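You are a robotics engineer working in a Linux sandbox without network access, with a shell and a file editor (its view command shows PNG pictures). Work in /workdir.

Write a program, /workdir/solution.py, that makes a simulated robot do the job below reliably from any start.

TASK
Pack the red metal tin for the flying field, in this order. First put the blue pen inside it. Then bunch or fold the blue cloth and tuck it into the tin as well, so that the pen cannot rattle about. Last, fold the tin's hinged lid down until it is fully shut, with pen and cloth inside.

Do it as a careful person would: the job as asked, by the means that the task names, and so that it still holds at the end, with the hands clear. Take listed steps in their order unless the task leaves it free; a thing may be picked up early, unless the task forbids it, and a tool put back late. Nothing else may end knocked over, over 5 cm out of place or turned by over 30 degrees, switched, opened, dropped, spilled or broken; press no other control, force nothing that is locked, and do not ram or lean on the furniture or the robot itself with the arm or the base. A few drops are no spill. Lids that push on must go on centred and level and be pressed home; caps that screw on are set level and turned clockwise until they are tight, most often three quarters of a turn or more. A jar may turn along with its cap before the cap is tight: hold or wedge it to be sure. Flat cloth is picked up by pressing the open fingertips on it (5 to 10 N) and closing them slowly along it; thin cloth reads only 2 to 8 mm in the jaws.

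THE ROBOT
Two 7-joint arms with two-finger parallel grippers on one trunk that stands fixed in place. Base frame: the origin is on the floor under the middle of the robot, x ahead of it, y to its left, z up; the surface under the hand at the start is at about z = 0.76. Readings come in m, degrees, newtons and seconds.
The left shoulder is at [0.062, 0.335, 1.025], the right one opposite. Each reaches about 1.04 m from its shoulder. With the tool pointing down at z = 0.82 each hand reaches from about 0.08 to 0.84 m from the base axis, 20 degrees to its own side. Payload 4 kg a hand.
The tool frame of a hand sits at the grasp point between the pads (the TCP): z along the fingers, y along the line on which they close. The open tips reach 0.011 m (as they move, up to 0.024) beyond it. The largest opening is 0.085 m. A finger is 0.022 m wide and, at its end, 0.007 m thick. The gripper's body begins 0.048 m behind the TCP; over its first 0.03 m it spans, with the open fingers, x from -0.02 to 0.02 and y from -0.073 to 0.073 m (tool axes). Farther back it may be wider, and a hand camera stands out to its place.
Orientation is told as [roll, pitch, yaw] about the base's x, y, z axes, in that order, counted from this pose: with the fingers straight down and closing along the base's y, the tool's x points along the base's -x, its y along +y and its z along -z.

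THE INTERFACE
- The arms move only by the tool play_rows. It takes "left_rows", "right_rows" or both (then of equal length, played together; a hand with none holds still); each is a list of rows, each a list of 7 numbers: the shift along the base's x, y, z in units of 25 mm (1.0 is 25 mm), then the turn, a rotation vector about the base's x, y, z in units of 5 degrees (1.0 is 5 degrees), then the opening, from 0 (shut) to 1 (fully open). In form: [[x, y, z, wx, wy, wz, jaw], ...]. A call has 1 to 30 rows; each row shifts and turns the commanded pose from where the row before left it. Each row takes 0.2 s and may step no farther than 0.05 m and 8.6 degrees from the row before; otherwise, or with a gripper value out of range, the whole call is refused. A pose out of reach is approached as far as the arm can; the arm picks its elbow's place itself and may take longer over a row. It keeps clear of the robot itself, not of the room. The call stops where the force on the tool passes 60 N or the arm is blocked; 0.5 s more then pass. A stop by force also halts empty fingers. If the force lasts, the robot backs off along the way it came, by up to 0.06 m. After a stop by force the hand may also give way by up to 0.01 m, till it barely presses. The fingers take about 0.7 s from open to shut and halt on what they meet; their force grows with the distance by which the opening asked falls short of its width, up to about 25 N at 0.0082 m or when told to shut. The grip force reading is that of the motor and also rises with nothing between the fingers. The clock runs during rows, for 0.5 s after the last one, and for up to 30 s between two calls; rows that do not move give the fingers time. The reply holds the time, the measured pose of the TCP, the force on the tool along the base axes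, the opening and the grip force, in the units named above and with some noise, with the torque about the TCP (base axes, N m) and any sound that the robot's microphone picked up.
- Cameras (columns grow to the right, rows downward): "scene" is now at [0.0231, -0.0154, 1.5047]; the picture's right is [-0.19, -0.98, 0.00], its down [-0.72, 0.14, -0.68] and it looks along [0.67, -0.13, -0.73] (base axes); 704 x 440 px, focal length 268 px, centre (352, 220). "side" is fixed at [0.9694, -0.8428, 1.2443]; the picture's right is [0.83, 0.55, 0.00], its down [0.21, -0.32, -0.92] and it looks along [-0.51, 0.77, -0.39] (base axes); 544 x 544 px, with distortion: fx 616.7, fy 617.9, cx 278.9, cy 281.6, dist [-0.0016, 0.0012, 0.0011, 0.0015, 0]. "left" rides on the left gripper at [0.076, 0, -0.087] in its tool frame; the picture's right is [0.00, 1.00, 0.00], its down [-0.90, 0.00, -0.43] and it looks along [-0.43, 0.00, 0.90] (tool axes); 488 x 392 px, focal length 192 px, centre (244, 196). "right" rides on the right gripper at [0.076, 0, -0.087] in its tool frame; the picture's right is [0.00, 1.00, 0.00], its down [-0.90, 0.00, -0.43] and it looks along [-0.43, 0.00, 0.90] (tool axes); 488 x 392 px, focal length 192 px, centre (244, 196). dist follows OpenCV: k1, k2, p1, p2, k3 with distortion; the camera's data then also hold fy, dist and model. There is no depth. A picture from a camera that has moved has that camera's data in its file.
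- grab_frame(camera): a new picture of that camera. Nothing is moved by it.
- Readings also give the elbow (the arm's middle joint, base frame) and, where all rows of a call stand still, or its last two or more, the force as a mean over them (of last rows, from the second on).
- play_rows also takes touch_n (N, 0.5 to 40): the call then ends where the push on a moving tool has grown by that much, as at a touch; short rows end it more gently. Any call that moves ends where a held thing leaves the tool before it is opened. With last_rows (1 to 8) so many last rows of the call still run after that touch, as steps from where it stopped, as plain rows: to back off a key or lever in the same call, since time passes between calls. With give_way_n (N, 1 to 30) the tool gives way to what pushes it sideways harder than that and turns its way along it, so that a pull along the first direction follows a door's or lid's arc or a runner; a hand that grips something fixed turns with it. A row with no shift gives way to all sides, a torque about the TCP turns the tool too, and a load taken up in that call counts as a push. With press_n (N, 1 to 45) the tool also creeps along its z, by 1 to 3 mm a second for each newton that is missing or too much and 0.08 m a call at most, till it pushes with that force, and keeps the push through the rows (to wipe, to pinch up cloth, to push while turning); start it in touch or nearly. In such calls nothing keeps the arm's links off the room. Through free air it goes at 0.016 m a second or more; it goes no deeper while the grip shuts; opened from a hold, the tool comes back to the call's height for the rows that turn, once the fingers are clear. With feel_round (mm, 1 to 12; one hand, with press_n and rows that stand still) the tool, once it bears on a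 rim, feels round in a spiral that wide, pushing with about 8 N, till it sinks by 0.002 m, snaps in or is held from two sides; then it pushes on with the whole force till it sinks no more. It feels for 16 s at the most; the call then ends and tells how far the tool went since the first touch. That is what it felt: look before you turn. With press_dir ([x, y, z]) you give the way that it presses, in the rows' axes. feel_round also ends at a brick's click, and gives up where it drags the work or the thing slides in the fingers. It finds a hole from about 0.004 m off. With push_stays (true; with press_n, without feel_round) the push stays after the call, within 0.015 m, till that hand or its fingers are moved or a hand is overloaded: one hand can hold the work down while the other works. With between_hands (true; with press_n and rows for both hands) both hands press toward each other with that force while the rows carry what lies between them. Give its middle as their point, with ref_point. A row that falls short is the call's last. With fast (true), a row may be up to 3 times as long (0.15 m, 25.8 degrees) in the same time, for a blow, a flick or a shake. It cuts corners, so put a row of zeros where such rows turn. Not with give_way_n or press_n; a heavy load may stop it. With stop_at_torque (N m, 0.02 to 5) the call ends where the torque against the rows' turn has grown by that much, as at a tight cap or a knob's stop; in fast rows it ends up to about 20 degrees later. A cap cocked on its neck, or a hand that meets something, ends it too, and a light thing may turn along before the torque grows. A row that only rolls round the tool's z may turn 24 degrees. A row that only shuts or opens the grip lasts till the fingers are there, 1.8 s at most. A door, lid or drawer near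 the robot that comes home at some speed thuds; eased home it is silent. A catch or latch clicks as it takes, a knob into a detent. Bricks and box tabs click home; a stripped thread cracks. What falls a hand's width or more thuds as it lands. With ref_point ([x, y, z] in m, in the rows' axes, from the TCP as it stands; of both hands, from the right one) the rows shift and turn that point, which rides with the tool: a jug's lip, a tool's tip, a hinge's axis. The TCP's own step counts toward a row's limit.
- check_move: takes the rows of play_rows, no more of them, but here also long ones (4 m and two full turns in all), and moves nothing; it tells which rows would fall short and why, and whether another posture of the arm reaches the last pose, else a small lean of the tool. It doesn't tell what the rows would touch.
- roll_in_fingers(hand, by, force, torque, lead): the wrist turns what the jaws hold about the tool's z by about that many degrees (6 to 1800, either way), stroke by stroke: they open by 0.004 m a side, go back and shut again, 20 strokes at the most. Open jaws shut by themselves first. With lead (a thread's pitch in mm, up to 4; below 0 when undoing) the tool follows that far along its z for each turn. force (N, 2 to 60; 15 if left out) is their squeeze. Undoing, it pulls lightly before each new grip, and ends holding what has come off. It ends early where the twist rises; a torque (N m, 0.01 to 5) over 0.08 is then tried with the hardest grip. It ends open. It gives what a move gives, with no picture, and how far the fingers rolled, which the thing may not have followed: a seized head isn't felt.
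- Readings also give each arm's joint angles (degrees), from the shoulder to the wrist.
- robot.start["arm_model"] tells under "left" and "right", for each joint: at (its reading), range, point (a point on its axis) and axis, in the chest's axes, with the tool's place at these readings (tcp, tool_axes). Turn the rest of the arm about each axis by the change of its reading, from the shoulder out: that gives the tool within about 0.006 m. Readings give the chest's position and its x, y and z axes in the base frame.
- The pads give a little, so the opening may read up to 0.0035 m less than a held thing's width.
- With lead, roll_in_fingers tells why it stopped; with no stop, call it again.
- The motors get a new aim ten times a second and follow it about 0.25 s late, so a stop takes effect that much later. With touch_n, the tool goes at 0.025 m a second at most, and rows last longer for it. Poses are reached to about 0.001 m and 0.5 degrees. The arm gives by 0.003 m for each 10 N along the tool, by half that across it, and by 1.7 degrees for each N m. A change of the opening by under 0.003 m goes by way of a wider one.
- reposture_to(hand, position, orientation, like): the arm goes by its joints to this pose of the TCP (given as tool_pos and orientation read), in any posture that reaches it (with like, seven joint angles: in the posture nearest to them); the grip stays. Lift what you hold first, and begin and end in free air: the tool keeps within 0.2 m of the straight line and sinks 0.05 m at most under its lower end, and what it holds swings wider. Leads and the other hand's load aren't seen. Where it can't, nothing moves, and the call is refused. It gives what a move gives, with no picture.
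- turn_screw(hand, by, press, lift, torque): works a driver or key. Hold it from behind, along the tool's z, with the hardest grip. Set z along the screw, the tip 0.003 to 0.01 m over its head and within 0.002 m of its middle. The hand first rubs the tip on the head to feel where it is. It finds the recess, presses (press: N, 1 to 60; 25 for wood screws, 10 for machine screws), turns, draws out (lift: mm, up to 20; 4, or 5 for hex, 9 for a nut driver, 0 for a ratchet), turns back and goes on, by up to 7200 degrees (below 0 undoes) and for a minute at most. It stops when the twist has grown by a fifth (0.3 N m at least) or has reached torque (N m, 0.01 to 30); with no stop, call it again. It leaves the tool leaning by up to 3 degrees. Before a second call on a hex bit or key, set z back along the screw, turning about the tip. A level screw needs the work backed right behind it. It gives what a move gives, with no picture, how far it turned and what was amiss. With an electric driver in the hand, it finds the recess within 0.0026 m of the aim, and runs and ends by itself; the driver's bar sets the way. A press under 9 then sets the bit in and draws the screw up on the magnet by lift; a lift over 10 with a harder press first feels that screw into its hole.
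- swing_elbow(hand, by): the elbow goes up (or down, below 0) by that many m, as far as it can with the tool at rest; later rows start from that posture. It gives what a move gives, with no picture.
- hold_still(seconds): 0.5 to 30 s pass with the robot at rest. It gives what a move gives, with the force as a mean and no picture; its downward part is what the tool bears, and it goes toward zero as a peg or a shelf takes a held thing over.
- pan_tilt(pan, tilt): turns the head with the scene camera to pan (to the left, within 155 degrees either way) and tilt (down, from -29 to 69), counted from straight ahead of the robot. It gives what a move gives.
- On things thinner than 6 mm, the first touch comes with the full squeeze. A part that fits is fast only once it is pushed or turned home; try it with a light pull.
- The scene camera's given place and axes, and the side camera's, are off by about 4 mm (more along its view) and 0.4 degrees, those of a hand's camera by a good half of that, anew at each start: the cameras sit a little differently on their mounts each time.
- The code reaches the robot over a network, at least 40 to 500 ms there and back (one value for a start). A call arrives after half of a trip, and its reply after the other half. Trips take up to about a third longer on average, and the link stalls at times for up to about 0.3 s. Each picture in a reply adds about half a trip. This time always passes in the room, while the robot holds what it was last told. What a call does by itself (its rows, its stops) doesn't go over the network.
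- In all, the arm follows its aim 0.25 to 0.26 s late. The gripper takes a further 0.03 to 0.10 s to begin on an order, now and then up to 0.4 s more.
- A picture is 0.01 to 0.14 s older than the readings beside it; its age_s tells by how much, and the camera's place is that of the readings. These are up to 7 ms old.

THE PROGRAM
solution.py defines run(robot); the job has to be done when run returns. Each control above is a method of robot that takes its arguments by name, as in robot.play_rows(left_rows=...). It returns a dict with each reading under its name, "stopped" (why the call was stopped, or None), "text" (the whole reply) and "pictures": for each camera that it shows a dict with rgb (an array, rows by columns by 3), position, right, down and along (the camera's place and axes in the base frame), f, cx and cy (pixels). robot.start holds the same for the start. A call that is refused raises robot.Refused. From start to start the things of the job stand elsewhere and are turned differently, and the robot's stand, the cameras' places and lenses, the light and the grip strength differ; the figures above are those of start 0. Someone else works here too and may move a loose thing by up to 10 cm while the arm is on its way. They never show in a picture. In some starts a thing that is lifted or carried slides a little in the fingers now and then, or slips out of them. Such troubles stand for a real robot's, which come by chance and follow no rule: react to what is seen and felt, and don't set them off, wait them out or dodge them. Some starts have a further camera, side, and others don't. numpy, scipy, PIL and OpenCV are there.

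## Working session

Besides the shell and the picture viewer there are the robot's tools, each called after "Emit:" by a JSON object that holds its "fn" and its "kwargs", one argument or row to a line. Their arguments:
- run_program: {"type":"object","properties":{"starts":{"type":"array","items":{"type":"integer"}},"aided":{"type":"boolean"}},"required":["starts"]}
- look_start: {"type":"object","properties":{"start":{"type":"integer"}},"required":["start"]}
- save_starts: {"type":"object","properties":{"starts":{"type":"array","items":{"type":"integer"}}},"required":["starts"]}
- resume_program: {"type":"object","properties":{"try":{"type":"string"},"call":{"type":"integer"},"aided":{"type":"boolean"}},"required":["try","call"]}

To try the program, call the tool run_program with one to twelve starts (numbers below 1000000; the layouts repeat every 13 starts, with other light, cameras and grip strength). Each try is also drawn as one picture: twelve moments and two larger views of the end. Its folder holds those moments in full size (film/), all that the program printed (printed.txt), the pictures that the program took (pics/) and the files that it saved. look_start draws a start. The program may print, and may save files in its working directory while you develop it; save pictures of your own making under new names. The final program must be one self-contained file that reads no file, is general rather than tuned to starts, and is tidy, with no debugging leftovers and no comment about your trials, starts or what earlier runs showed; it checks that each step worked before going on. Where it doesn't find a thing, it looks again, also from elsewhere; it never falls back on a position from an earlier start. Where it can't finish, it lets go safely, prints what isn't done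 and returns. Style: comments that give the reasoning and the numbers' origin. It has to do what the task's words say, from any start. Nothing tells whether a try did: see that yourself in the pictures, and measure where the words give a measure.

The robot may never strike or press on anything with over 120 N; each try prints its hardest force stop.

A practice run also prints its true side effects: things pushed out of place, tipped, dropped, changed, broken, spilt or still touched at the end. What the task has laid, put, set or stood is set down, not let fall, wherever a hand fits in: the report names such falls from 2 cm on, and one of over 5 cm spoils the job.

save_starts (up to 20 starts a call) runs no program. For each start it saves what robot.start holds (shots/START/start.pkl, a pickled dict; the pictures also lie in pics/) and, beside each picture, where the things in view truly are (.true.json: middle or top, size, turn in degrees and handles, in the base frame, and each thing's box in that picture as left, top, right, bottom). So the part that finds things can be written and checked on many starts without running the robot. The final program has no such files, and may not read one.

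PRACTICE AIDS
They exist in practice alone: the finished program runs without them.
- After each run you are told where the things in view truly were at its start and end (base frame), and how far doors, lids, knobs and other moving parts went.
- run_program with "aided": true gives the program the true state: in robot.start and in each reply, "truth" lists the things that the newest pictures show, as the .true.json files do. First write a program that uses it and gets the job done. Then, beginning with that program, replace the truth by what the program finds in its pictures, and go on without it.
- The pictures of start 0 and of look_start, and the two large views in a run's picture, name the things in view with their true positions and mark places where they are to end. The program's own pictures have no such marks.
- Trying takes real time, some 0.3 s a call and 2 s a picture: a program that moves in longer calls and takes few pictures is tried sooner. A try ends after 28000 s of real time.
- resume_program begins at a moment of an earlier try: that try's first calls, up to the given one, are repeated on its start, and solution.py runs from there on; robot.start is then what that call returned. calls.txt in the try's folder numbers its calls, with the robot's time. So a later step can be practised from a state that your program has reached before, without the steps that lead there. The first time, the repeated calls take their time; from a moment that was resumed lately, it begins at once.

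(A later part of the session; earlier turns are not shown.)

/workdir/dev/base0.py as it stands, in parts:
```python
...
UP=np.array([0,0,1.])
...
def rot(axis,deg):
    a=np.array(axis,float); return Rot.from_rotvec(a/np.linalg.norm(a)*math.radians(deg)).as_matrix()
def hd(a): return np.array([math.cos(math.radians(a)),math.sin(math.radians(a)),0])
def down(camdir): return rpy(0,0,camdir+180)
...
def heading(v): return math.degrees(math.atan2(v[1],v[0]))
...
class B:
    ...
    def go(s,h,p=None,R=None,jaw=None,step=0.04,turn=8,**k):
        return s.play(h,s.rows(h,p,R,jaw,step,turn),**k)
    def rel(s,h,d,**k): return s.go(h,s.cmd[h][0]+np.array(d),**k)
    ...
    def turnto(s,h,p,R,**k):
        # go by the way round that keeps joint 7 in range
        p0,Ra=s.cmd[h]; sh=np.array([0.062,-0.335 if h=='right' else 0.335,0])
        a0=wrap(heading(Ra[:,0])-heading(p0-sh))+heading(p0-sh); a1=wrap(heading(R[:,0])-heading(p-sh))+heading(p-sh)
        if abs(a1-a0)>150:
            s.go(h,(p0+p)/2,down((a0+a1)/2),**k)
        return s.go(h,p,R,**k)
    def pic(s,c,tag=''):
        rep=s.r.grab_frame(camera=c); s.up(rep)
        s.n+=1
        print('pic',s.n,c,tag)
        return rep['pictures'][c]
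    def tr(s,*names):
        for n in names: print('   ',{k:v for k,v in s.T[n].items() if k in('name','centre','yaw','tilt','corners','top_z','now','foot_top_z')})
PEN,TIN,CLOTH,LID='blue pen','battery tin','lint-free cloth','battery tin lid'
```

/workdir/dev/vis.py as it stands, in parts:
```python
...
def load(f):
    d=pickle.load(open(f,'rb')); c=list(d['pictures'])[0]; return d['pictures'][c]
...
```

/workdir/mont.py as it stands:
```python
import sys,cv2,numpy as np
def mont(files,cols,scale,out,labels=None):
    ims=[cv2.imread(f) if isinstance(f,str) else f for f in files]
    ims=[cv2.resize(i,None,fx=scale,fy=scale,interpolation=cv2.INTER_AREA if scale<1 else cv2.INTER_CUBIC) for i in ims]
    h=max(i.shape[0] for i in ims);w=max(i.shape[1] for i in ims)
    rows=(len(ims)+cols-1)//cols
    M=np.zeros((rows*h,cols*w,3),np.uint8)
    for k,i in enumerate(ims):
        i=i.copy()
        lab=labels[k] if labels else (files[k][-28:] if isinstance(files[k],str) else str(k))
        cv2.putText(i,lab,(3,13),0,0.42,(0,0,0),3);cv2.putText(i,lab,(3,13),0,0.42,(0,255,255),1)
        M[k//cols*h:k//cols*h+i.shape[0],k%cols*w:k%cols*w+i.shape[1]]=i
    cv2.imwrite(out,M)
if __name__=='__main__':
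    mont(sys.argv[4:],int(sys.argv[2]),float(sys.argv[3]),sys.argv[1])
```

```bash
cd /workdir; R=runs/003_start0; cut -c1-260 $R/printed.txt | head -42; python3 mont.py v/a.png 5 0.75 $(ls $R/pics/*.png | tail -n +5)
```

```text
t 3.8 l [0.4419, 0.1579, 1.0534] [0.2, 74.1, 82.4] F [0.5, 0.3, 0.3] gap 0.0852 0.0 [-34, 37, -26, 105, -54, 81, 136]  
t 11.9 r [0.5, -0.3002, 1.08] [-0.1, 0.1, 179.9] F [0.2, -0.1, 0.1] gap 0.0849 0.0 [4, 18, 1, 79, 0, 83, -3]  
pic 1 right 
pic 2 scene 
t 14.5 r [0.754, -0.2588, 0.917] [0.0, 9.6, -162.9] F [0.4, -0.7, 0.3] gap 0.0252 0.1 [4, 53, -2, 47, 0, 71, 12]  
pic 3 right 
t 16.1 r [0.774, -0.2631, 0.8244] [0.0, 9.7, -162.9] F [0.2, -0.8, -0.3] gap 0.0252 0.0 [4, 61, -2, 47, 0, 62, 13]  
pic 4 right 
t 20.1 r [0.7818, -0.26, 0.7852] [0.0, 9.7, -162.9] F [-0.6, -0.6, 1.5] gap 0.0252 0.0 [4, 65, -2, 46, 0, 59, 12] stopped in row 16 (right hand): the force on the tool changed by as much as was asked; the commanded pose now lies on the row's line, as far along
t 20.9 r [0.7817, -0.2597, 0.7868] [0.0, 9.8, -162.9] F [0.2, -0.6, 0.5] gap 0.0252 0.1 [4, 65, -2, 46, 0, 59, 12]  
t 21.9 r [0.7818, -0.2597, 0.787] [0.0, 9.8, -162.9] F [0.0, -0.3, -0.1] gap 0.0103 24.4 [4, 65, -2, 46, 0, 59, 12]  
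pic 5 right 
t 23.5 r [0.7715, -0.2602, 0.8369] [0.0, 9.8, -162.9] F [0.7, 0.9, -1.1] gap 0.0103 24.5 [4, 60, -2, 48, 0, 63, 12]  
pic 6 right 
    {'name': 'blue pen', 'centre': [0.798, -0.252, 0.815], 'yaw': -163.0, 'tilt': 0, 'foot_top_z': [0.81, 0.82]}
t 25.7 r [0.6714, -0.2585, 0.9874] [0.0, 9.7, -162.9] F [-0.3, 0.8, -0.9] gap 0.0103 24.8 [4, 38, -3, 64, 0, 68, 11]  
t 29.0 r [0.3397, -0.0805, 0.9505] [-12.1, 0.1, 171.0] F [0.0, 0.4, 0.1] gap 0.0103 24.4 [28, 10, -8, 116, -10, 46, -38]  
pic 7 right 
pic 8 left 
t 31.4 r [0.3456, -0.0554, 0.8326] [-12.0, 0.4, 170.9] F [-0.1, 0.3, -0.3] gap 0.0103 24.6 [31, 26, -9, 123, -10, 22, -38]  
pic 9 right 
t 35.8 r [0.3469, -0.0489, 0.8023] [-12.0, 0.4, 171.0] F [0.0, 0.7, -0.2] gap 0.0103 25.2 [32, 31, -9, 123, -11, 17, -38] stopped in row 18 (right hand): the force on the tool changed by as much as was asked; the commanded pose now lies on the row's line, as f
pic 10 right 
pic 11 side 
    {'name': 'blue pen', 'centre': [0.372, -0.047, 0.777], 'yaw': 173.0, 'tilt': 15, 'foot_top_z': [0.76, 0.794]}
    {'name': 'battery tin', 'centre': [0.369, -0.062, 0.793], 'yaw': -9.0, 'tilt': 0, 'foot_top_z': [0.76, 0.826]}
    {'name': 'battery tin lid', 'centre': [0.379, -0.001, 0.878], 'now': 102.0}
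t 37.2 r [0.3469, -0.0489, 0.8023] [-12.0, 0.5, 171.0] F [-0.3, 0.2, -0.1] gap 0.0173 0.1 [32, 31, -9, 123, -11, 17, -38]  
t 38.0 r [0.347, -0.0489, 0.8023] [-12.0, 0.5, 171.0] F [0.4, -0.4, 0.2] gap 0.0173 0.1 [32, 31, -9, 123, -11, 17, -38]  
pic 12 right 
    {'name': 'blue pen', 'centre': [0.371, -0.038, 0.768], 'yaw': 173.0, 'tilt': 90, 'foot_top_z': [0.762, 0.773]}
    {'name': 'battery tin', 'centre': [0.369, -0.062, 0.793], 'yaw': -9.0, 'tilt': 0, 'foot_top_z': [0.76, 0.826]}
    {'name': 'battery tin lid', 'centre': [0.379, -0.001, 0.878], 'now': 102.0}
t 40.6 r [0.3418, -0.0863, 0.9792] [-12.0, 0.5, 171.0] F [-0.1, -0.8, -0.1] gap 0.0172 0.1 [27, 8, -7, 113, -10, 51, -38]  
pic 13 right 
    {'name': 'blue pen', 'centre': [0.371, -0.038, 0.768], 'yaw': 173.0, 'tilt': 90, 'foot_top_z': [0.762, 0.773]}
    {'name': 'battery tin', 'centre': [0.369, -0.062, 0.793], 'yaw': -9.0, 'tilt': 0, 'foot_top_z': [0.76, 0.826]}
    {'name': 'battery tin lid', 'centre': [0.379, -0.001, 0.878], 'now': 102.0}
t 44.2 r [0.4008, -0.327, 1.0108] [-0.1, -0.1, -90.1] F [0.9, 0.2, 0.6] gap 0.0853 0.0 [-2, 7, -2, 106, 0, 67, 89]  
pic 14 right 
t 46.9 r [0.4023, -0.3254, 0.7908] [-0.1, -0.1, -90.1] F [-1.1, -0.8, 0.3] gap 0.0853 0.1 [-1, 31, -2, 125, 3, 24, 86]  
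t 49.9 r [0.4024, -0.3263, 0.7721] [0.0, -0.1, -90.1] F [0.3, -0.2, 1.4] gap 0.0853 0.1 [-1, 34, -2, 126, 4, 21, 86] stopped in row 12 (right hand): the force on the tool changed by as much as was asked; the commanded pose now lies on the row's line, as far al
```

View /workdir/v/a.png

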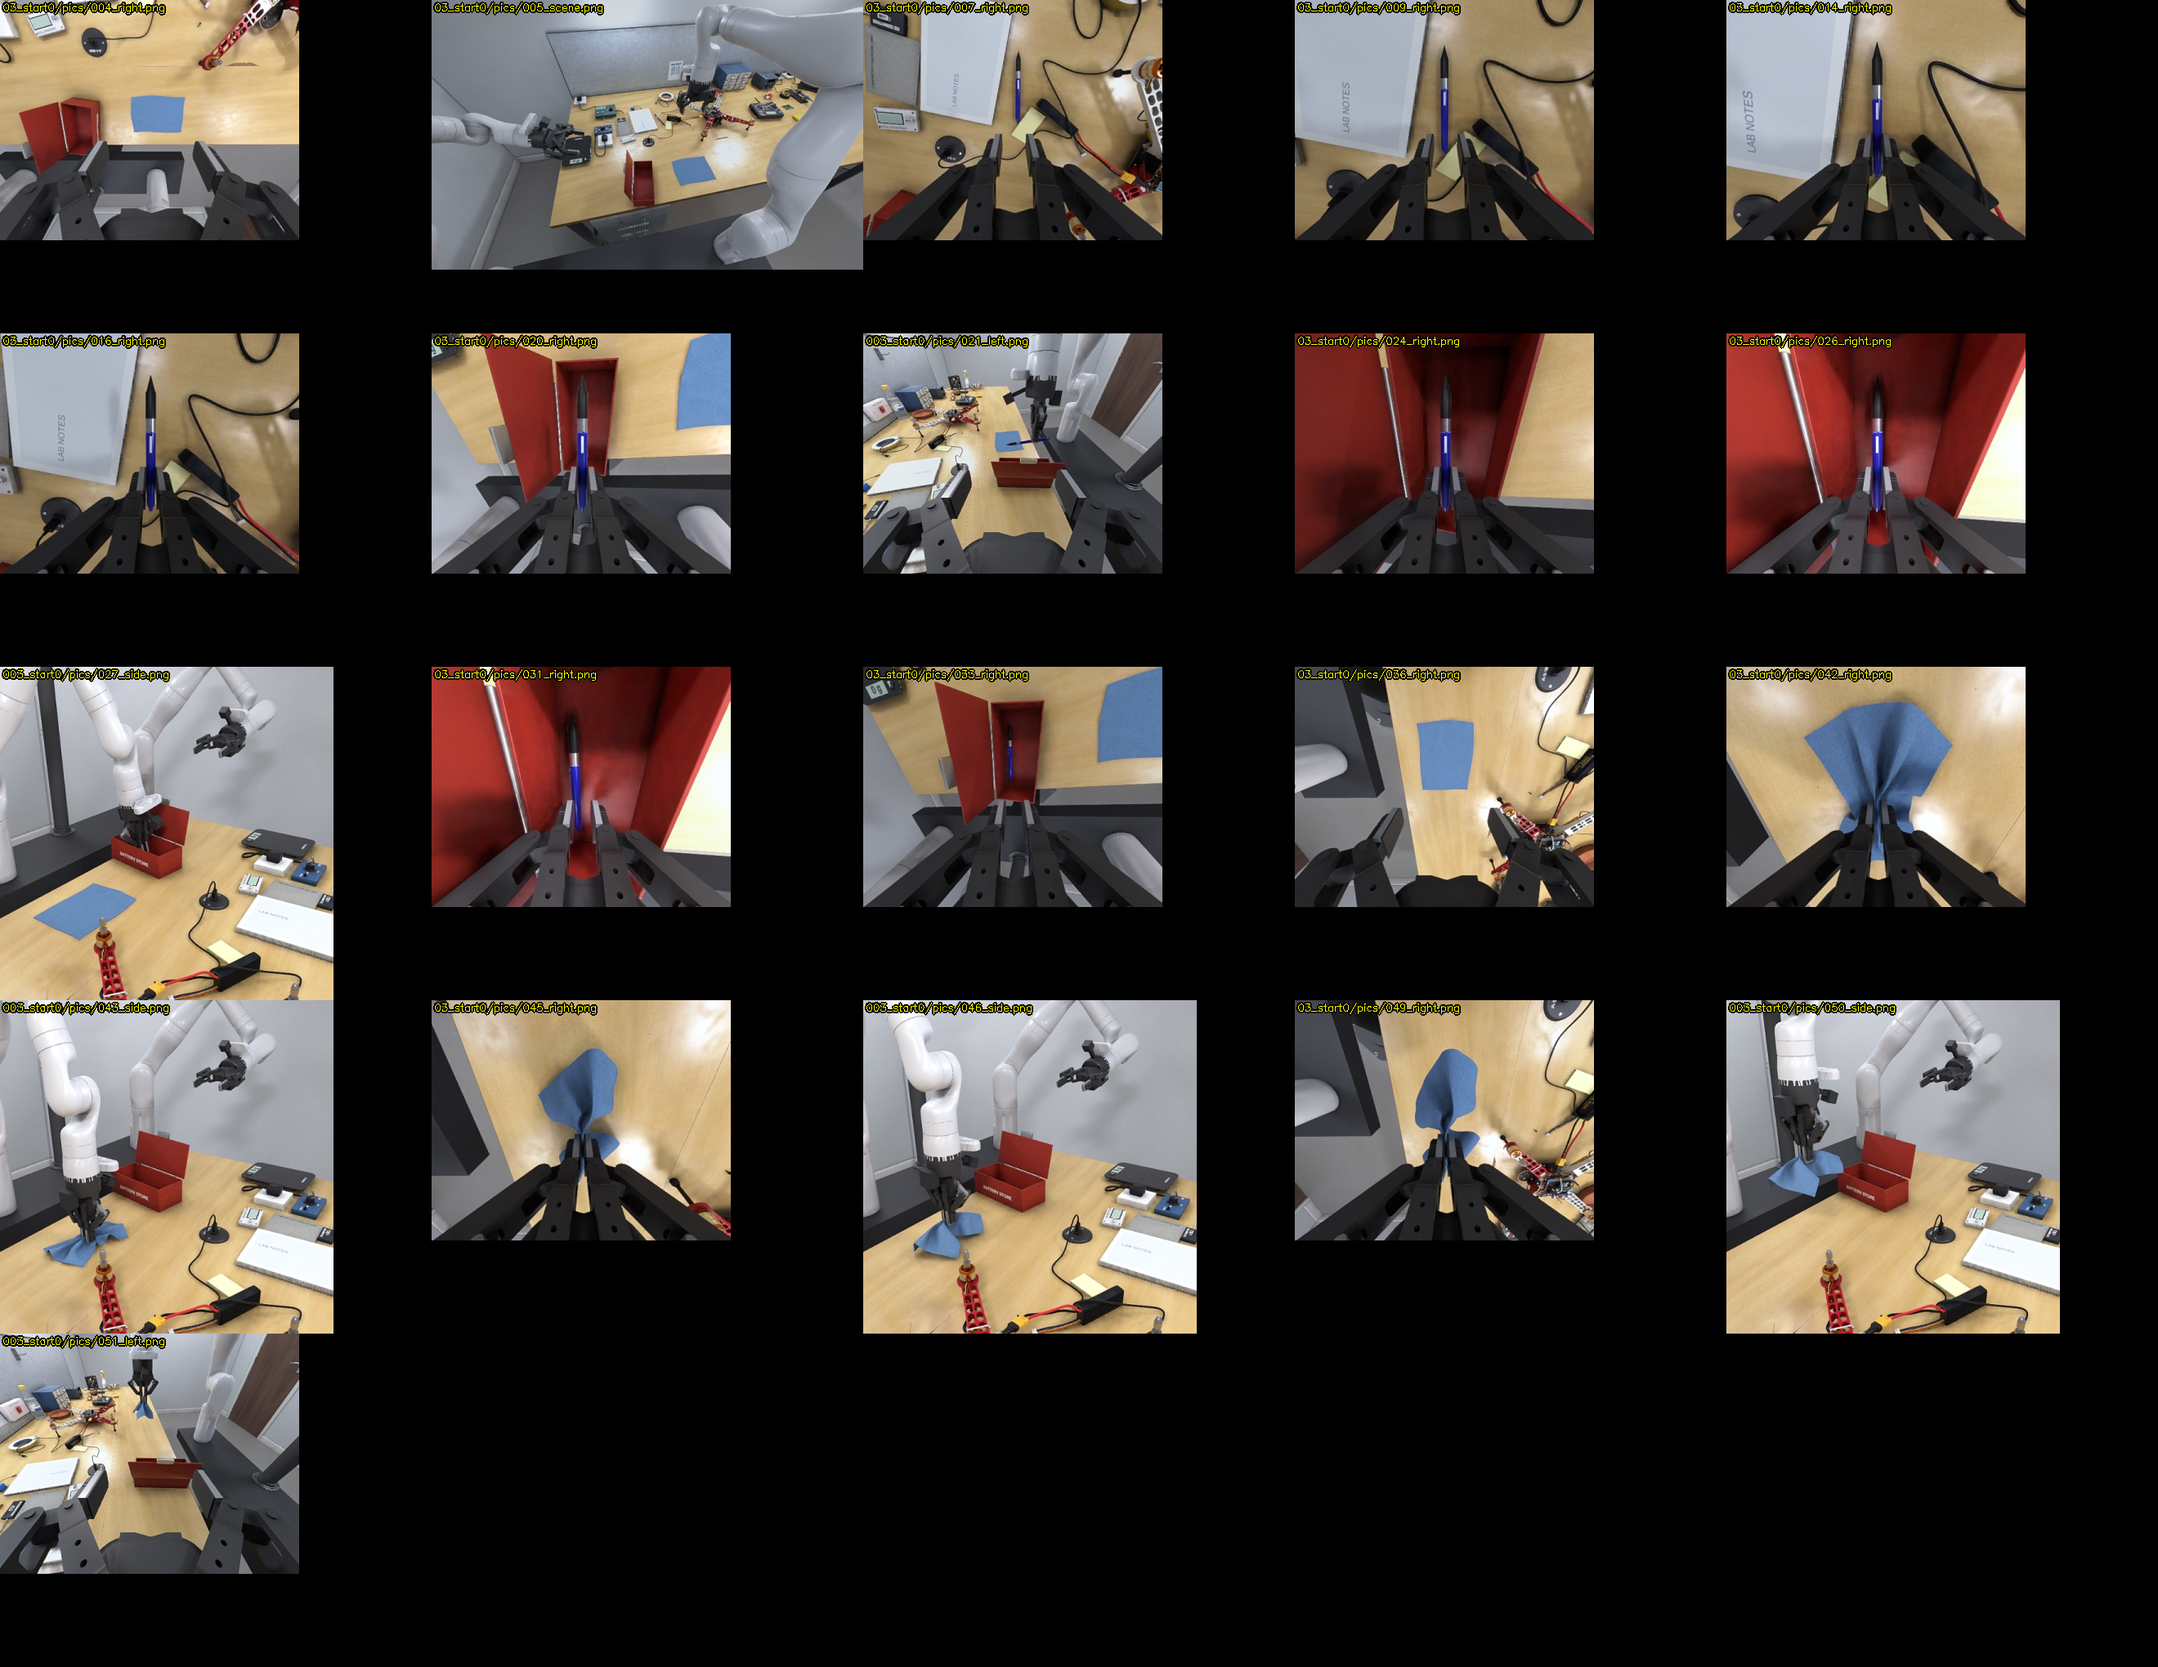

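```bash
cd /workdir; tail -3 runs/003_start0/calls.txt; cat > mont.py <<'E'
import sys,cv2,numpy as np,os
def mont(files,cols,scale,out,labels=None,tile=None):
    ims=[cv2.imread(f) if isinstance(f,str) else f for f in files]
    if scale>10:
        ims=[cv2.resize(i,None,fx=min(scale/i.shape[1],scale*0.81/i.shape[0]),fy=min(scale/i.shape[1],scale*0.81/i.shape[0]),interpolation=cv2.INTER_AREA) for i in ims]
    else: ims=[cv2.resize(i,None,fx=scale,fy=scale,interpolation=cv2.INTER_AREA if scale<1 else cv2.INTER_CUBIC) for i in ims]
    h=max(i.shape[0] for i in ims);w=max(i.shape[1] for i in ims)
    rows=(len(ims)+cols-1)//cols
    M=np.zeros((rows*h,cols*w,3),np.uint8)
    for k,i in enumerate(ims):
        i=i.copy()
        lab=labels[k] if labels else (files[k].replace('runs/','').replace('pics/','').replace('start','s')[-26:-4] if isinstance(files[k],str) else str(k))
        cv2.putText(i,lab,(3,13),0,0.42,(0,0,0),3);cv2.putText(i,lab,(3,13),0,0.42,(0,255,255),1)
        M[k//cols*h:k//cols*h+i.shape[0],k%cols*w:k%cols*w+i.shape[1]]=i
    cv2.imwrite(out,M)
if __name__=='__main__':
    mont(sys.argv[4:],int(sys.argv[2]),float(sys.argv[3]),sys.argv[1])
E
cat > dev/e3.py <<'E'
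def run(robot):
    b=B(robot); h='right'
    b.pic('side')
    t=b.T[TIN]; c=np.array(t['centre']); c[2]=0.76; yaw=t['yaw']; L=hd(yaw); Bk=hd(yaw+90)
    sh=np.array([0.062,-0.335,0]); d=L if L@(c-sh)>0 else -L
    R=rot(L,12)@down(heading(d))
    tgt=c+Bk*0.010+UP*0.045
    b.turnto(h,tgt-R[:,2]*0.18,R,step=0.03); b.pic('right');b.tr(CLOTH)
    b.go(h,tgt-R[:,2]*0.07,R,step=0.015); b.pic('right');b.pic('side');b.tr(CLOTH)
    b.go(h,tgt,R,step=0.005,touch_n=4); b.pic('right');b.pic('side');b.tr(PEN,TIN,CLOTH)
    b.go(h,jaw=0.2); b.go(h);b.pic('right');b.tr(PEN,TIN,CLOTH)
    b.rel(h,-R[:,2]*0.18,step=0.015); b.pic('right');b.pic('side'); b.tr(PEN,TIN,CLOTH)
    # lid: push from behind
    piv=c+Bk*0.0485+UP*0.066
    def on(a,r,off): return piv+(-Bk*math.cos(math.radians(a))+UP*math.sin(math.radians(a)))*r+(Bk*math.sin(math.radians(a))+UP*math.cos(math.radians(a)))*off
    R=down(heading(d))
    b.go(h,on(102,0.105,0.03)+UP*0.06,R,jaw=0)
    b.go(h,on(102,0.105,0.03)+UP*0.024,R,step=0.01)
    for a in (90,80,70,60,45):
        b.go(h,on(a,0.105,0.015)+UP*0.024,R,step=0.004); b.pic('side'); b.tr(LID,TIN)
E
cat dev/base0.py dev/e3.py > solution.py
```

```text
40 67.5 s grab_frame
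41 67.8 s grab_frame
42 68.0 s grab_frame
```

Emit:
{"fn": "resume_program", "kwargs": {
  "try": "003_start0",
  "call": 39,
  "aided": true
}}

```text
start 0: the program ran to its end; ended at 96 s after 27 calls; force stops 0; side effects: none; picture: runs/004_start0/film.png
truly, at the start (base frame, m): blue pen middle [0.808, -0.251, 0.765], turned -163.0 degrees; battery tin middle [0.369, -0.062, 0.793], turned -9.0 degrees; lint-free cloth middle [0.402, -0.327, 0.761]; battery tin lid middle [0.379, -0.001, 0.878], turned to 102.0 degrees (shut 0.0, open 102.0); third propeller nut middle [0.578, -0.455, 0.869], turned -90.0 degrees; third motor middle [0.578, -0.455, 0.834], turned to 0.0 degrees (shut 0.0, open 360.0)
truly, at the end (base frame, m): battery tin middle [0.369, -0.062, 0.793], turned -9.0 degrees; lint-free cloth middle [0.367, -0.06, 0.777]; battery tin lid middle [0.368, -0.067, 0.828], turned to -0.0 degrees (shut 0.0, open 102.0); bench scale tare button middle [0.566, 0.216, 0.779], slid to -0.0 (shut 0.0, open 0.002); usb supply plug middle [0.63, -0.14, 0.783], turned -90.0 degrees; servo tester mains cord middle [0.644, 0.149, 0.77]; cell checker middle [0.675, -0.025, 0.77], turned -78.0 degrees; servo tester mains plug middle [0.685, 0.11, 0.785], turned -90.0 degrees; bench scale middle [0.645, 0.265, 0.769], turned -90.0 degrees; servo tester switch middle [0.775, 0.165, 0.791], turned to -22.0 degrees (shut -22.0, open 22.0); servo tester knob middle [0.78, 0.122, 0.786], turned to 90.0 degrees (shut 0.0, open 180.0); third propeller nut middle [0.578, -0.455, 0.869], turned -90.0 degrees; servo tester middle [0.78, 0.122, 0.771], turned -90.0 degrees; third motor middle [0.578, -0.455, 0.834], turned to 0.0 degrees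 (shut 0.0, open 360.0)
truly, parts that move: battery tin lid turns from 0 (shut) to 102 (open) degrees: 102 at the start, -0 to 102 on the way, -0 at the end; third motor turns from 0 (shut) to 360 (open) degrees: 0 at the start, 0 to 0 on the way, 0 at the end; bench scale tare button slides from 0 (shut) to 2 (open) mm: -0 at the start, -0 to -0 on the way, -0 at the end; servo tester switch turns from -22 (shut) to 22 (open) degrees: -22 at the start, -22 to -22 on the way, -22 at the end; servo tester knob turns from 0 (shut) to 180 (open) degrees: 90 at the start, 90 to 90 on the way, 90 at the end; notebook cover turns from 0 (shut) to 180 (open) degrees: -0 at the start, -0 to -0 on the way, -0 at the end; top drawer unit drawer slides from 0 (shut) to 455 (open) mm: 0 at the start, 0 to 0 on the way, 0 at the end
09, 0.763], [0.295, -0.084, 0.777], [0.431, -0.11, 0.775]], 'top_z': 0.812}
t 81.9 r [0.3639, -0.0879, 0.9812] [-11.7, 0.1, 170.8] F [-0.3, -0.2, 0.1] gap 0.0173 0.0 [26, 10, -6, 110, -10, 53, -36]  
pic 8 right 
pic 9 side 
    {'name': 'blue pen', 'centre': [0.37, -0.047, 0.768], 'yaw': 173.0, 'tilt': 0, 'foot_top_z': [0.762, 0.773]}
    {'name': 'battery tin', 'centre': [0.369, -0.062, 0.793], 'yaw': -9.0, 'tilt': 0, 'foot_top_z': [0.76, 0.826]}
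    {'name': 'lint-free cloth', 'centre': [0.367, -0.06, 0.777], 'corners': [[0.46, -0.034, 0.764], [0.282, -0.009, 0.763], [0.295, -0.084, 0.777], [0.431, -0.11, 0.775]], 'top_z': 0.812}
t 83.6 r [0.3838, 0.0348, 0.9833] [0.3, 0.0, 170.6] F [0.8, 1.1, -0.1] gap 0.0 19.6 [44, 28, -7, 82, 3, 71, -60]  
t 85.1 r [0.3841, 0.0374, 0.9465] [0.1, 0.0, 170.7] F [0.2, 0.3, -0.1] gap 0.0 19.9 [44, 30, -6, 86, 4, 65, -61]  
t 87.7 r [0.3785, 0.0015, 0.9554] [0.0, 0.0, 170.6] F [0.2, 0.6, -0.2] gap 0.0 19.7 [42, 26, -6, 91, 3, 64, -58]  
pic 10 side 
    {'name': 'battery tin lid', 'centre': [0.377, -0.013, 0.88], 'now': 88.7}
    {'name': 'battery tin', 'centre': [0.369, -0.062, 0.793], 'yaw': -9.0, 'tilt': 0, 'foot_top_z': [0.76, 0.826]}
t 89.5 r [0.3754, -0.016, 0.9558] [0.0, 0.0, 170.7] F [0.8, 0.3, 0.6] gap 0.0 19.8 [40, 24, -6, 94, 3, 62, -57]  
pic 11 side 
    {'name': 'battery tin lid', 'centre': [0.376, -0.021, 0.879], 'now': 80.0}
    {'name': 'battery tin', 'centre': [0.369, -0.062, 0.793], 'yaw': -9.0, 'tilt': 0, 'foot_top_z': [0.76, 0.826]}
t 91.3 r [0.3724, -0.0344, 0.9548] [0.0, 0.0, 170.6] F [-0.2, 0.1, -0.3] gap 0.0 19.2 [39, 22, -6, 97, 3, 61, -55]  
pic 12 side 
    {'name': 'battery tin lid', 'centre': [0.375, -0.028, 0.878], 'now': 72.3}
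    {'name': 'battery tin', 'centre': [0.369, -0.062, 0.793], 'yaw': -9.0, 'tilt': 0, 'foot_top_z': [0.76, 0.826]}
t 93.1 r [0.3693, -0.0516, 0.9488] [0.0, 0.0, 170.6] F [1.5, 0.5, 0.2] gap 0.0 19.5 [37, 21, -6, 100, 2, 59, -54]  {'heard': 'thud'}
pic 13 side 
    {'name': 'battery tin lid', 'centre': [0.368, -0.067, 0.828], 'now': -0.0}
    {'name': 'battery tin', 'centre': [0.369, -0.062, 0.793], 'yaw': -9.0, 'tilt': 0, 'foot_top_z': [0.76, 0.826]}
t 95.2 r [0.366, -0.0764, 0.936] [0.0, 0.0, 170.6] F [-1.1, 0.2, -0.8] gap 0.0 19.5 [35, 19, -6, 105, 2, 56, -51]  
pic 14 side 
    {'name': 'battery tin lid', 'centre': [0.368, -0.067, 0.828], 'now': -0.0}
    {'name': 'battery tin', 'centre': [0.369, -0.062, 0.793], 'yaw': -9.0, 'tilt': 0, 'foot_top_z': [0.76, 0.826]}
```

```bash
cd /workdir; R=runs/004_start0; cut -c1-230 $R/printed.txt | head -28; python3 mont.py v/a.png 4 400 $(ls $R/pics/*.png | tail -n 14 | head -12)
```

```text
pic 1 side 
t 69.9 r [0.3633, -0.0892, 0.9804] [-12.1, 0.0, 170.7] F [-0.2, -0.3, -0.2] gap 0.0033 25.3 [25, 10, -7, 110, -10, 52, -35]  
pic 2 right 
    {'name': 'lint-free cloth', 'centre': [0.36, -0.093, 0.94], 'corners': [[0.423, -0.137, 0.93], [0.419, -0.06, 0.901], [0.28, -0.07, 0.912], [0.3, -0.129, 0.928]], 'top_z': 0.972}
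t 72.3 r [0.3655, -0.0653, 0.8733] [-11.6, 0.0, 170.8] F [-0.8, 0.1, -0.2] gap 0.0033 25.2 [28, 22, -8, 118, -10, 33, -36]  
pic 3 right 
pic 4 side 
    {'name': 'lint-free cloth', 'centre': [0.362, -0.072, 0.836], 'corners': [[0.427, -0.115, 0.827], [0.422, -0.038, 0.793], [0.277, -0.054, 0.83], [0.302, -0.105, 0.824]], 'top_z': 0.865}
t 76.2 r [0.3696, -0.0507, 0.804] [-11.6, 0.0, 170.8] F [0.0, -0.2, 0.4] gap 0.0033 24.6 [30, 32, -8, 120, -11, 21, -36]  
pic 5 right 
pic 6 side 
    {'name': 'blue pen', 'centre': [0.37, -0.047, 0.768], 'yaw': 173.0, 'tilt': 0, 'foot_top_z': [0.762, 0.773]}
    {'name': 'battery tin', 'centre': [0.369, -0.062, 0.793], 'yaw': -9.0, 'tilt': 0, 'foot_top_z': [0.76, 0.826]}
    {'name': 'lint-free cloth', 'centre': [0.366, -0.059, 0.777], 'corners': [[0.46, -0.034, 0.765], [0.282, -0.01, 0.763], [0.294, -0.083, 0.778], [0.43, -0.109, 0.775]], 'top_z': 0.812}
t 77.6 r [0.3697, -0.0508, 0.8042] [-11.6, 0.0, 170.8] F [0.1, 0.2, 0.7] gap 0.0173 0.1 [30, 32, -8, 120, -11, 21, -36]  
t 78.5 r [0.3697, -0.0509, 0.8041] [-11.6, 0.0, 170.8] F [-0.6, 0.4, -0.2] gap 0.0173 0.1 [30, 32, -8, 120, -11, 21, -36]  
pic 7 right 
    {'name': 'blue pen', 'centre': [0.37, -0.047, 0.768], 'yaw': 173.0, 'tilt': 0, 'foot_top_z': [0.762, 0.773]}
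    {'name': 'battery tin', 'centre': [0.369, -0.062, 0.793], 'yaw': -9.0, 'tilt': 0, 'foot_top_z': [0.76, 0.826]}
    {'name': 'lint-free cloth', 'centre': [0.367, -0.06, 0.777], 'corners': [[0.46, -0.034, 0.764], [0.282, -0.009, 0.763], [0.295, -0.084, 0.777], [0.431, -0.11, 0.775]], 'top_z': 0.812}
t 81.9 r [0.3639, -0.0879, 0.9812] [-11.7, 0.1, 170.8] F [-0.3, -0.2, 0.1] gap 0.0173 0.0 [26, 10, -6, 110, -10, 53, -36]  
pic 8 right 
pic 9 side 
    {'name': 'blue pen', 'centre': [0.37, -0.047, 0.768], 'yaw': 173.0, 'tilt': 0, 'foot_top_z': [0.762, 0.773]}
    {'name': 'battery tin', 'centre': [0.369, -0.062, 0.793], 'yaw': -9.0, 'tilt': 0, 'foot_top_z': [0.76, 0.826]}
    {'name': 'lint-free cloth', 'centre': [0.367, -0.06, 0.777], 'corners': [[0.46, -0.034, 0.764], [0.282, -0.009, 0.763], [0.295, -0.084, 0.777], [0.431, -0.11, 0.775]], 'top_z': 0.812}
t 83.6 r [0.3838, 0.0348, 0.9833] [0.3, 0.0, 170.6] F [0.8, 1.1, -0.1] gap 0.0 19.6 [44, 28, -7, 82, 3, 71, -60]  
t 85.1 r [0.3841, 0.0374, 0.9465] [0.1, 0.0, 170.7] F [0.2, 0.3, -0.1] gap 0.0 19.9 [44, 30, -6, 86, 4, 65, -61]  
```

View /workdir/v/a.png

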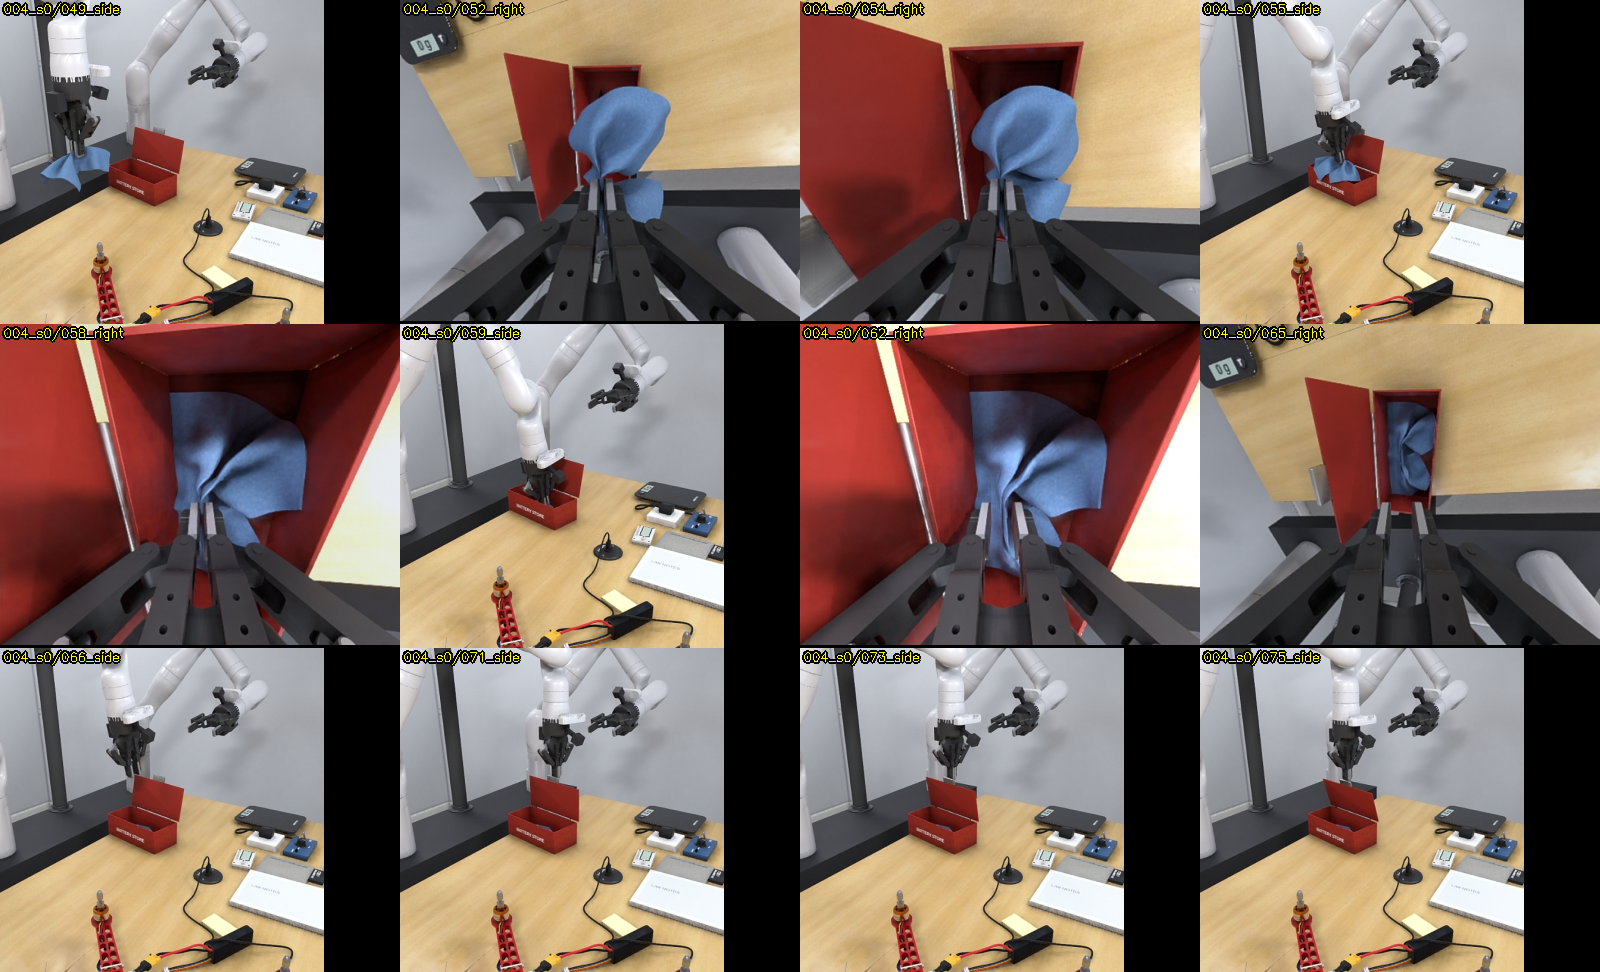

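Emit:
{"fn": "save_starts", "kwargs": {
  "starts": [20,21,22,23,24,25,26,27,28,29,30,31,32,33,34,35,36,37,38,39]
}}

```text
shots/20: start.pkl, pics/000_scene.true.json, pics/000_right.true.json, pics/000_left.true.json, pics/000_side.true.json
shots/21: start.pkl, pics/000_scene.true.json, pics/000_right.true.json, pics/000_left.true.json, pics/000_side.true.json
shots/22: start.pkl, pics/000_scene.true.json, pics/000_right.true.json, pics/000_left.true.json, pics/000_side.true.json
shots/23: start.pkl, pics/000_scene.true.json, pics/000_right.true.json, pics/000_left.true.json, pics/000_side.true.json
shots/24: start.pkl, pics/000_scene.true.json, pics/000_right.true.json, pics/000_left.true.json, pics/000_side.true.json
shots/25: start.pkl, pics/000_scene.true.json, pics/000_right.true.json, pics/000_left.true.json, pics/000_side.true.json
shots/26: start.pkl, pics/000_scene.true.json, pics/000_right.true.json, pics/000_left.true.json, pics/000_side.true.json
shots/27: start.pkl, pics/000_scene.true.json, pics/000_right.true.json, pics/000_left.true.json, pics/000_side.true.json
shots/28: start.pkl, pics/000_scene.true.json, pics/000_right.true.json, pics/000_left.true.json, pics/000_side.true.json
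shots/29: start.pkl, pics/000_scene.true.json, pics/000_right.true.json, pics/000_left.true.json, pics/000_side.true.json
shots/30: start.pkl, pics/000_scene.true.json, pics/000_right.true.json, pics/000_left.true.json, pics/000_side.true.json
shots/31: start.pkl, pics/000_scene.true.json, pics/000_right.true.json, pics/000_left.true.json, pics/000_side.true.json
shots/32: start.pkl, pics/000_scene.true.json, pics/000_right.true.json, pics/000_left.true.json, pics/000_side.true.json
shots/33: start.pkl, pics/000_scene.true.json, pics/000_right.true.json, pics/000_left.true.json, pics/000_side.true.json
shots/34: start.pkl, pics/000_scene.true.json, pics/000_right.true.json, pics/000_left.true.json, pics/000_side.true.json
shots/35: start.pkl, pics/000_scene.true.json, pics/000_right.true.json, pics/000_left.true.json, pics/000_side.true.json
shots/36: start.pkl, pics/000_scene.true.json, pics/000_right.true.json, pics/000_left.true.json, pics/000_side.true.json
shots/37: start.pkl, pics/000_scene.true.json, pics/000_right.true.json, pics/000_left.true.json, pics/000_side.true.json
shots/38: start.pkl, pics/000_scene.true.json, pics/000_right.true.json, pics/000_left.true.json, pics/000_side.true.json
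shots/39: start.pkl, pics/000_scene.true.json, pics/000_right.true.json, pics/000_left.true.json, pics/000_side.true.json
```

Emit:
{"fn": "save_starts", "kwargs": {
  "starts": [1040,2041,3042,4043,5044,60045,70046,80047,90048,100049,200050,300051,400052,500053,600054,700055,800056,900057,910058,920059]
}}

```text
shots/1040: start.pkl, pics/000_scene.true.json, pics/000_right.true.json, pics/000_left.true.json, pics/000_side.true.json
shots/2041: start.pkl, pics/000_scene.true.json, pics/000_right.true.json, pics/000_left.true.json, pics/000_side.true.json
shots/3042: start.pkl, pics/000_scene.true.json, pics/000_right.true.json, pics/000_left.true.json, pics/000_side.true.json
shots/4043: start.pkl, pics/000_scene.true.json, pics/000_right.true.json, pics/000_left.true.json, pics/000_side.true.json
shots/5044: start.pkl, pics/000_scene.true.json, pics/000_right.true.json, pics/000_left.true.json, pics/000_side.true.json
shots/60045: start.pkl, pics/000_scene.true.json, pics/000_right.true.json, pics/000_left.true.json, pics/000_side.true.json
shots/70046: start.pkl, pics/000_scene.true.json, pics/000_right.true.json, pics/000_left.true.json, pics/000_side.true.json
shots/80047: start.pkl, pics/000_scene.true.json, pics/000_right.true.json, pics/000_left.true.json, pics/000_side.true.json
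shots/90048: start.pkl, pics/000_scene.true.json, pics/000_right.true.json, pics/000_left.true.json, pics/000_side.true.json
shots/100049: start.pkl, pics/000_scene.true.json, pics/000_right.true.json, pics/000_left.true.json, pics/000_side.true.json
shots/200050: start.pkl, pics/000_scene.true.json, pics/000_right.true.json, pics/000_left.true.json, pics/000_side.true.json
shots/300051: start.pkl, pics/000_scene.true.json, pics/000_right.true.json, pics/000_left.true.json, pics/000_side.true.json
shots/400052: start.pkl, pics/000_scene.true.json, pics/000_right.true.json, pics/000_left.true.json, pics/000_side.true.json
shots/500053: start.pkl, pics/000_scene.true.json, pics/000_right.true.json, pics/000_left.true.json, pics/000_side.true.json
shots/600054: start.pkl, pics/000_scene.true.json, pics/000_right.true.json, pics/000_left.true.json, pics/000_side.true.json
shots/700055: start.pkl, pics/000_scene.true.json, pics/000_right.true.json, pics/000_left.true.json, pics/000_side.true.json
shots/800056: start.pkl, pics/000_scene.true.json, pics/000_right.true.json, pics/000_left.true.json, pics/000_side.true.json
shots/900057: start.pkl, pics/000_scene.true.json, pics/000_right.true.json, pics/000_left.true.json, pics/000_side.true.json
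shots/910058: start.pkl, pics/000_scene.true.json, pics/000_right.true.json, pics/000_left.true.json, pics/000_side.true.json
shots/920059: start.pkl, pics/000_scene.true.json, pics/000_right.true.json, pics/000_left.true.json, pics/000_side.true.json
```

```bash
cd /workdir; cat >> dev/vis.py <<'E'
import os,glob
def starts(): return sorted(int(x) for x in os.listdir('/workdir/shots'))
def shot(s):
    d=pickle.load(open(f'/workdir/shots/{s}/start.pkl','rb')); T={}
    for f in glob.glob(f'/workdir/shots/{s}/pics/*.true.json'):
        for t in json.load(open(f))['things']: T[t['name']]=t
    return d,T
E
python3 - <<'E'
import sys;sys.path+=['dev','.']
from vis import *
from mont import mont
ims=[];lab=[]
for s in starts():
    d,T=shot(s)
    p=d['pictures']['right']
    ims.append(p['rgb'][:300,:,::-1]);lab.append(str(s))
mont(ims[:48],8,0.47,'v/a.png',lab)
print({(tuple(shot(s)[1]['battery tin']['size']),shot(s)[1]['battery tin lid']['now'],shot(s)[1]['battery tin']['foot_top_z'][0]) for s in starts()})
print({(s%13,round(shot(s)[1]['battery tin']['yaw'])) for s in starts()})
print({(c,d['pictures'][c]['rgb'].shape, round(d['pictures'][c]['f']) if c in('left','right') else 0,'dist' in d['pictures'][c]) for d in (shot(s)[0] for s in starts()) for c in d['pictures']})
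E
```

```text
{((0.196, 0.092, 0.066), 102.0, 0.76)}
{(7, 49), (0, -9), (3, -150), (11, -35), (4, -161), (9, -177), (5, 104), (1, 91), (6, -131), (10, -144), (2, 163), (8, 83), (12, -8), (8, 82)}
{('right', (392, 488, 3), 192, False), ('scene', (440, 704, 3), 0, False), ('left', (392, 488, 3), 192, False), ('side', (544, 544, 3), 0, True)}
```

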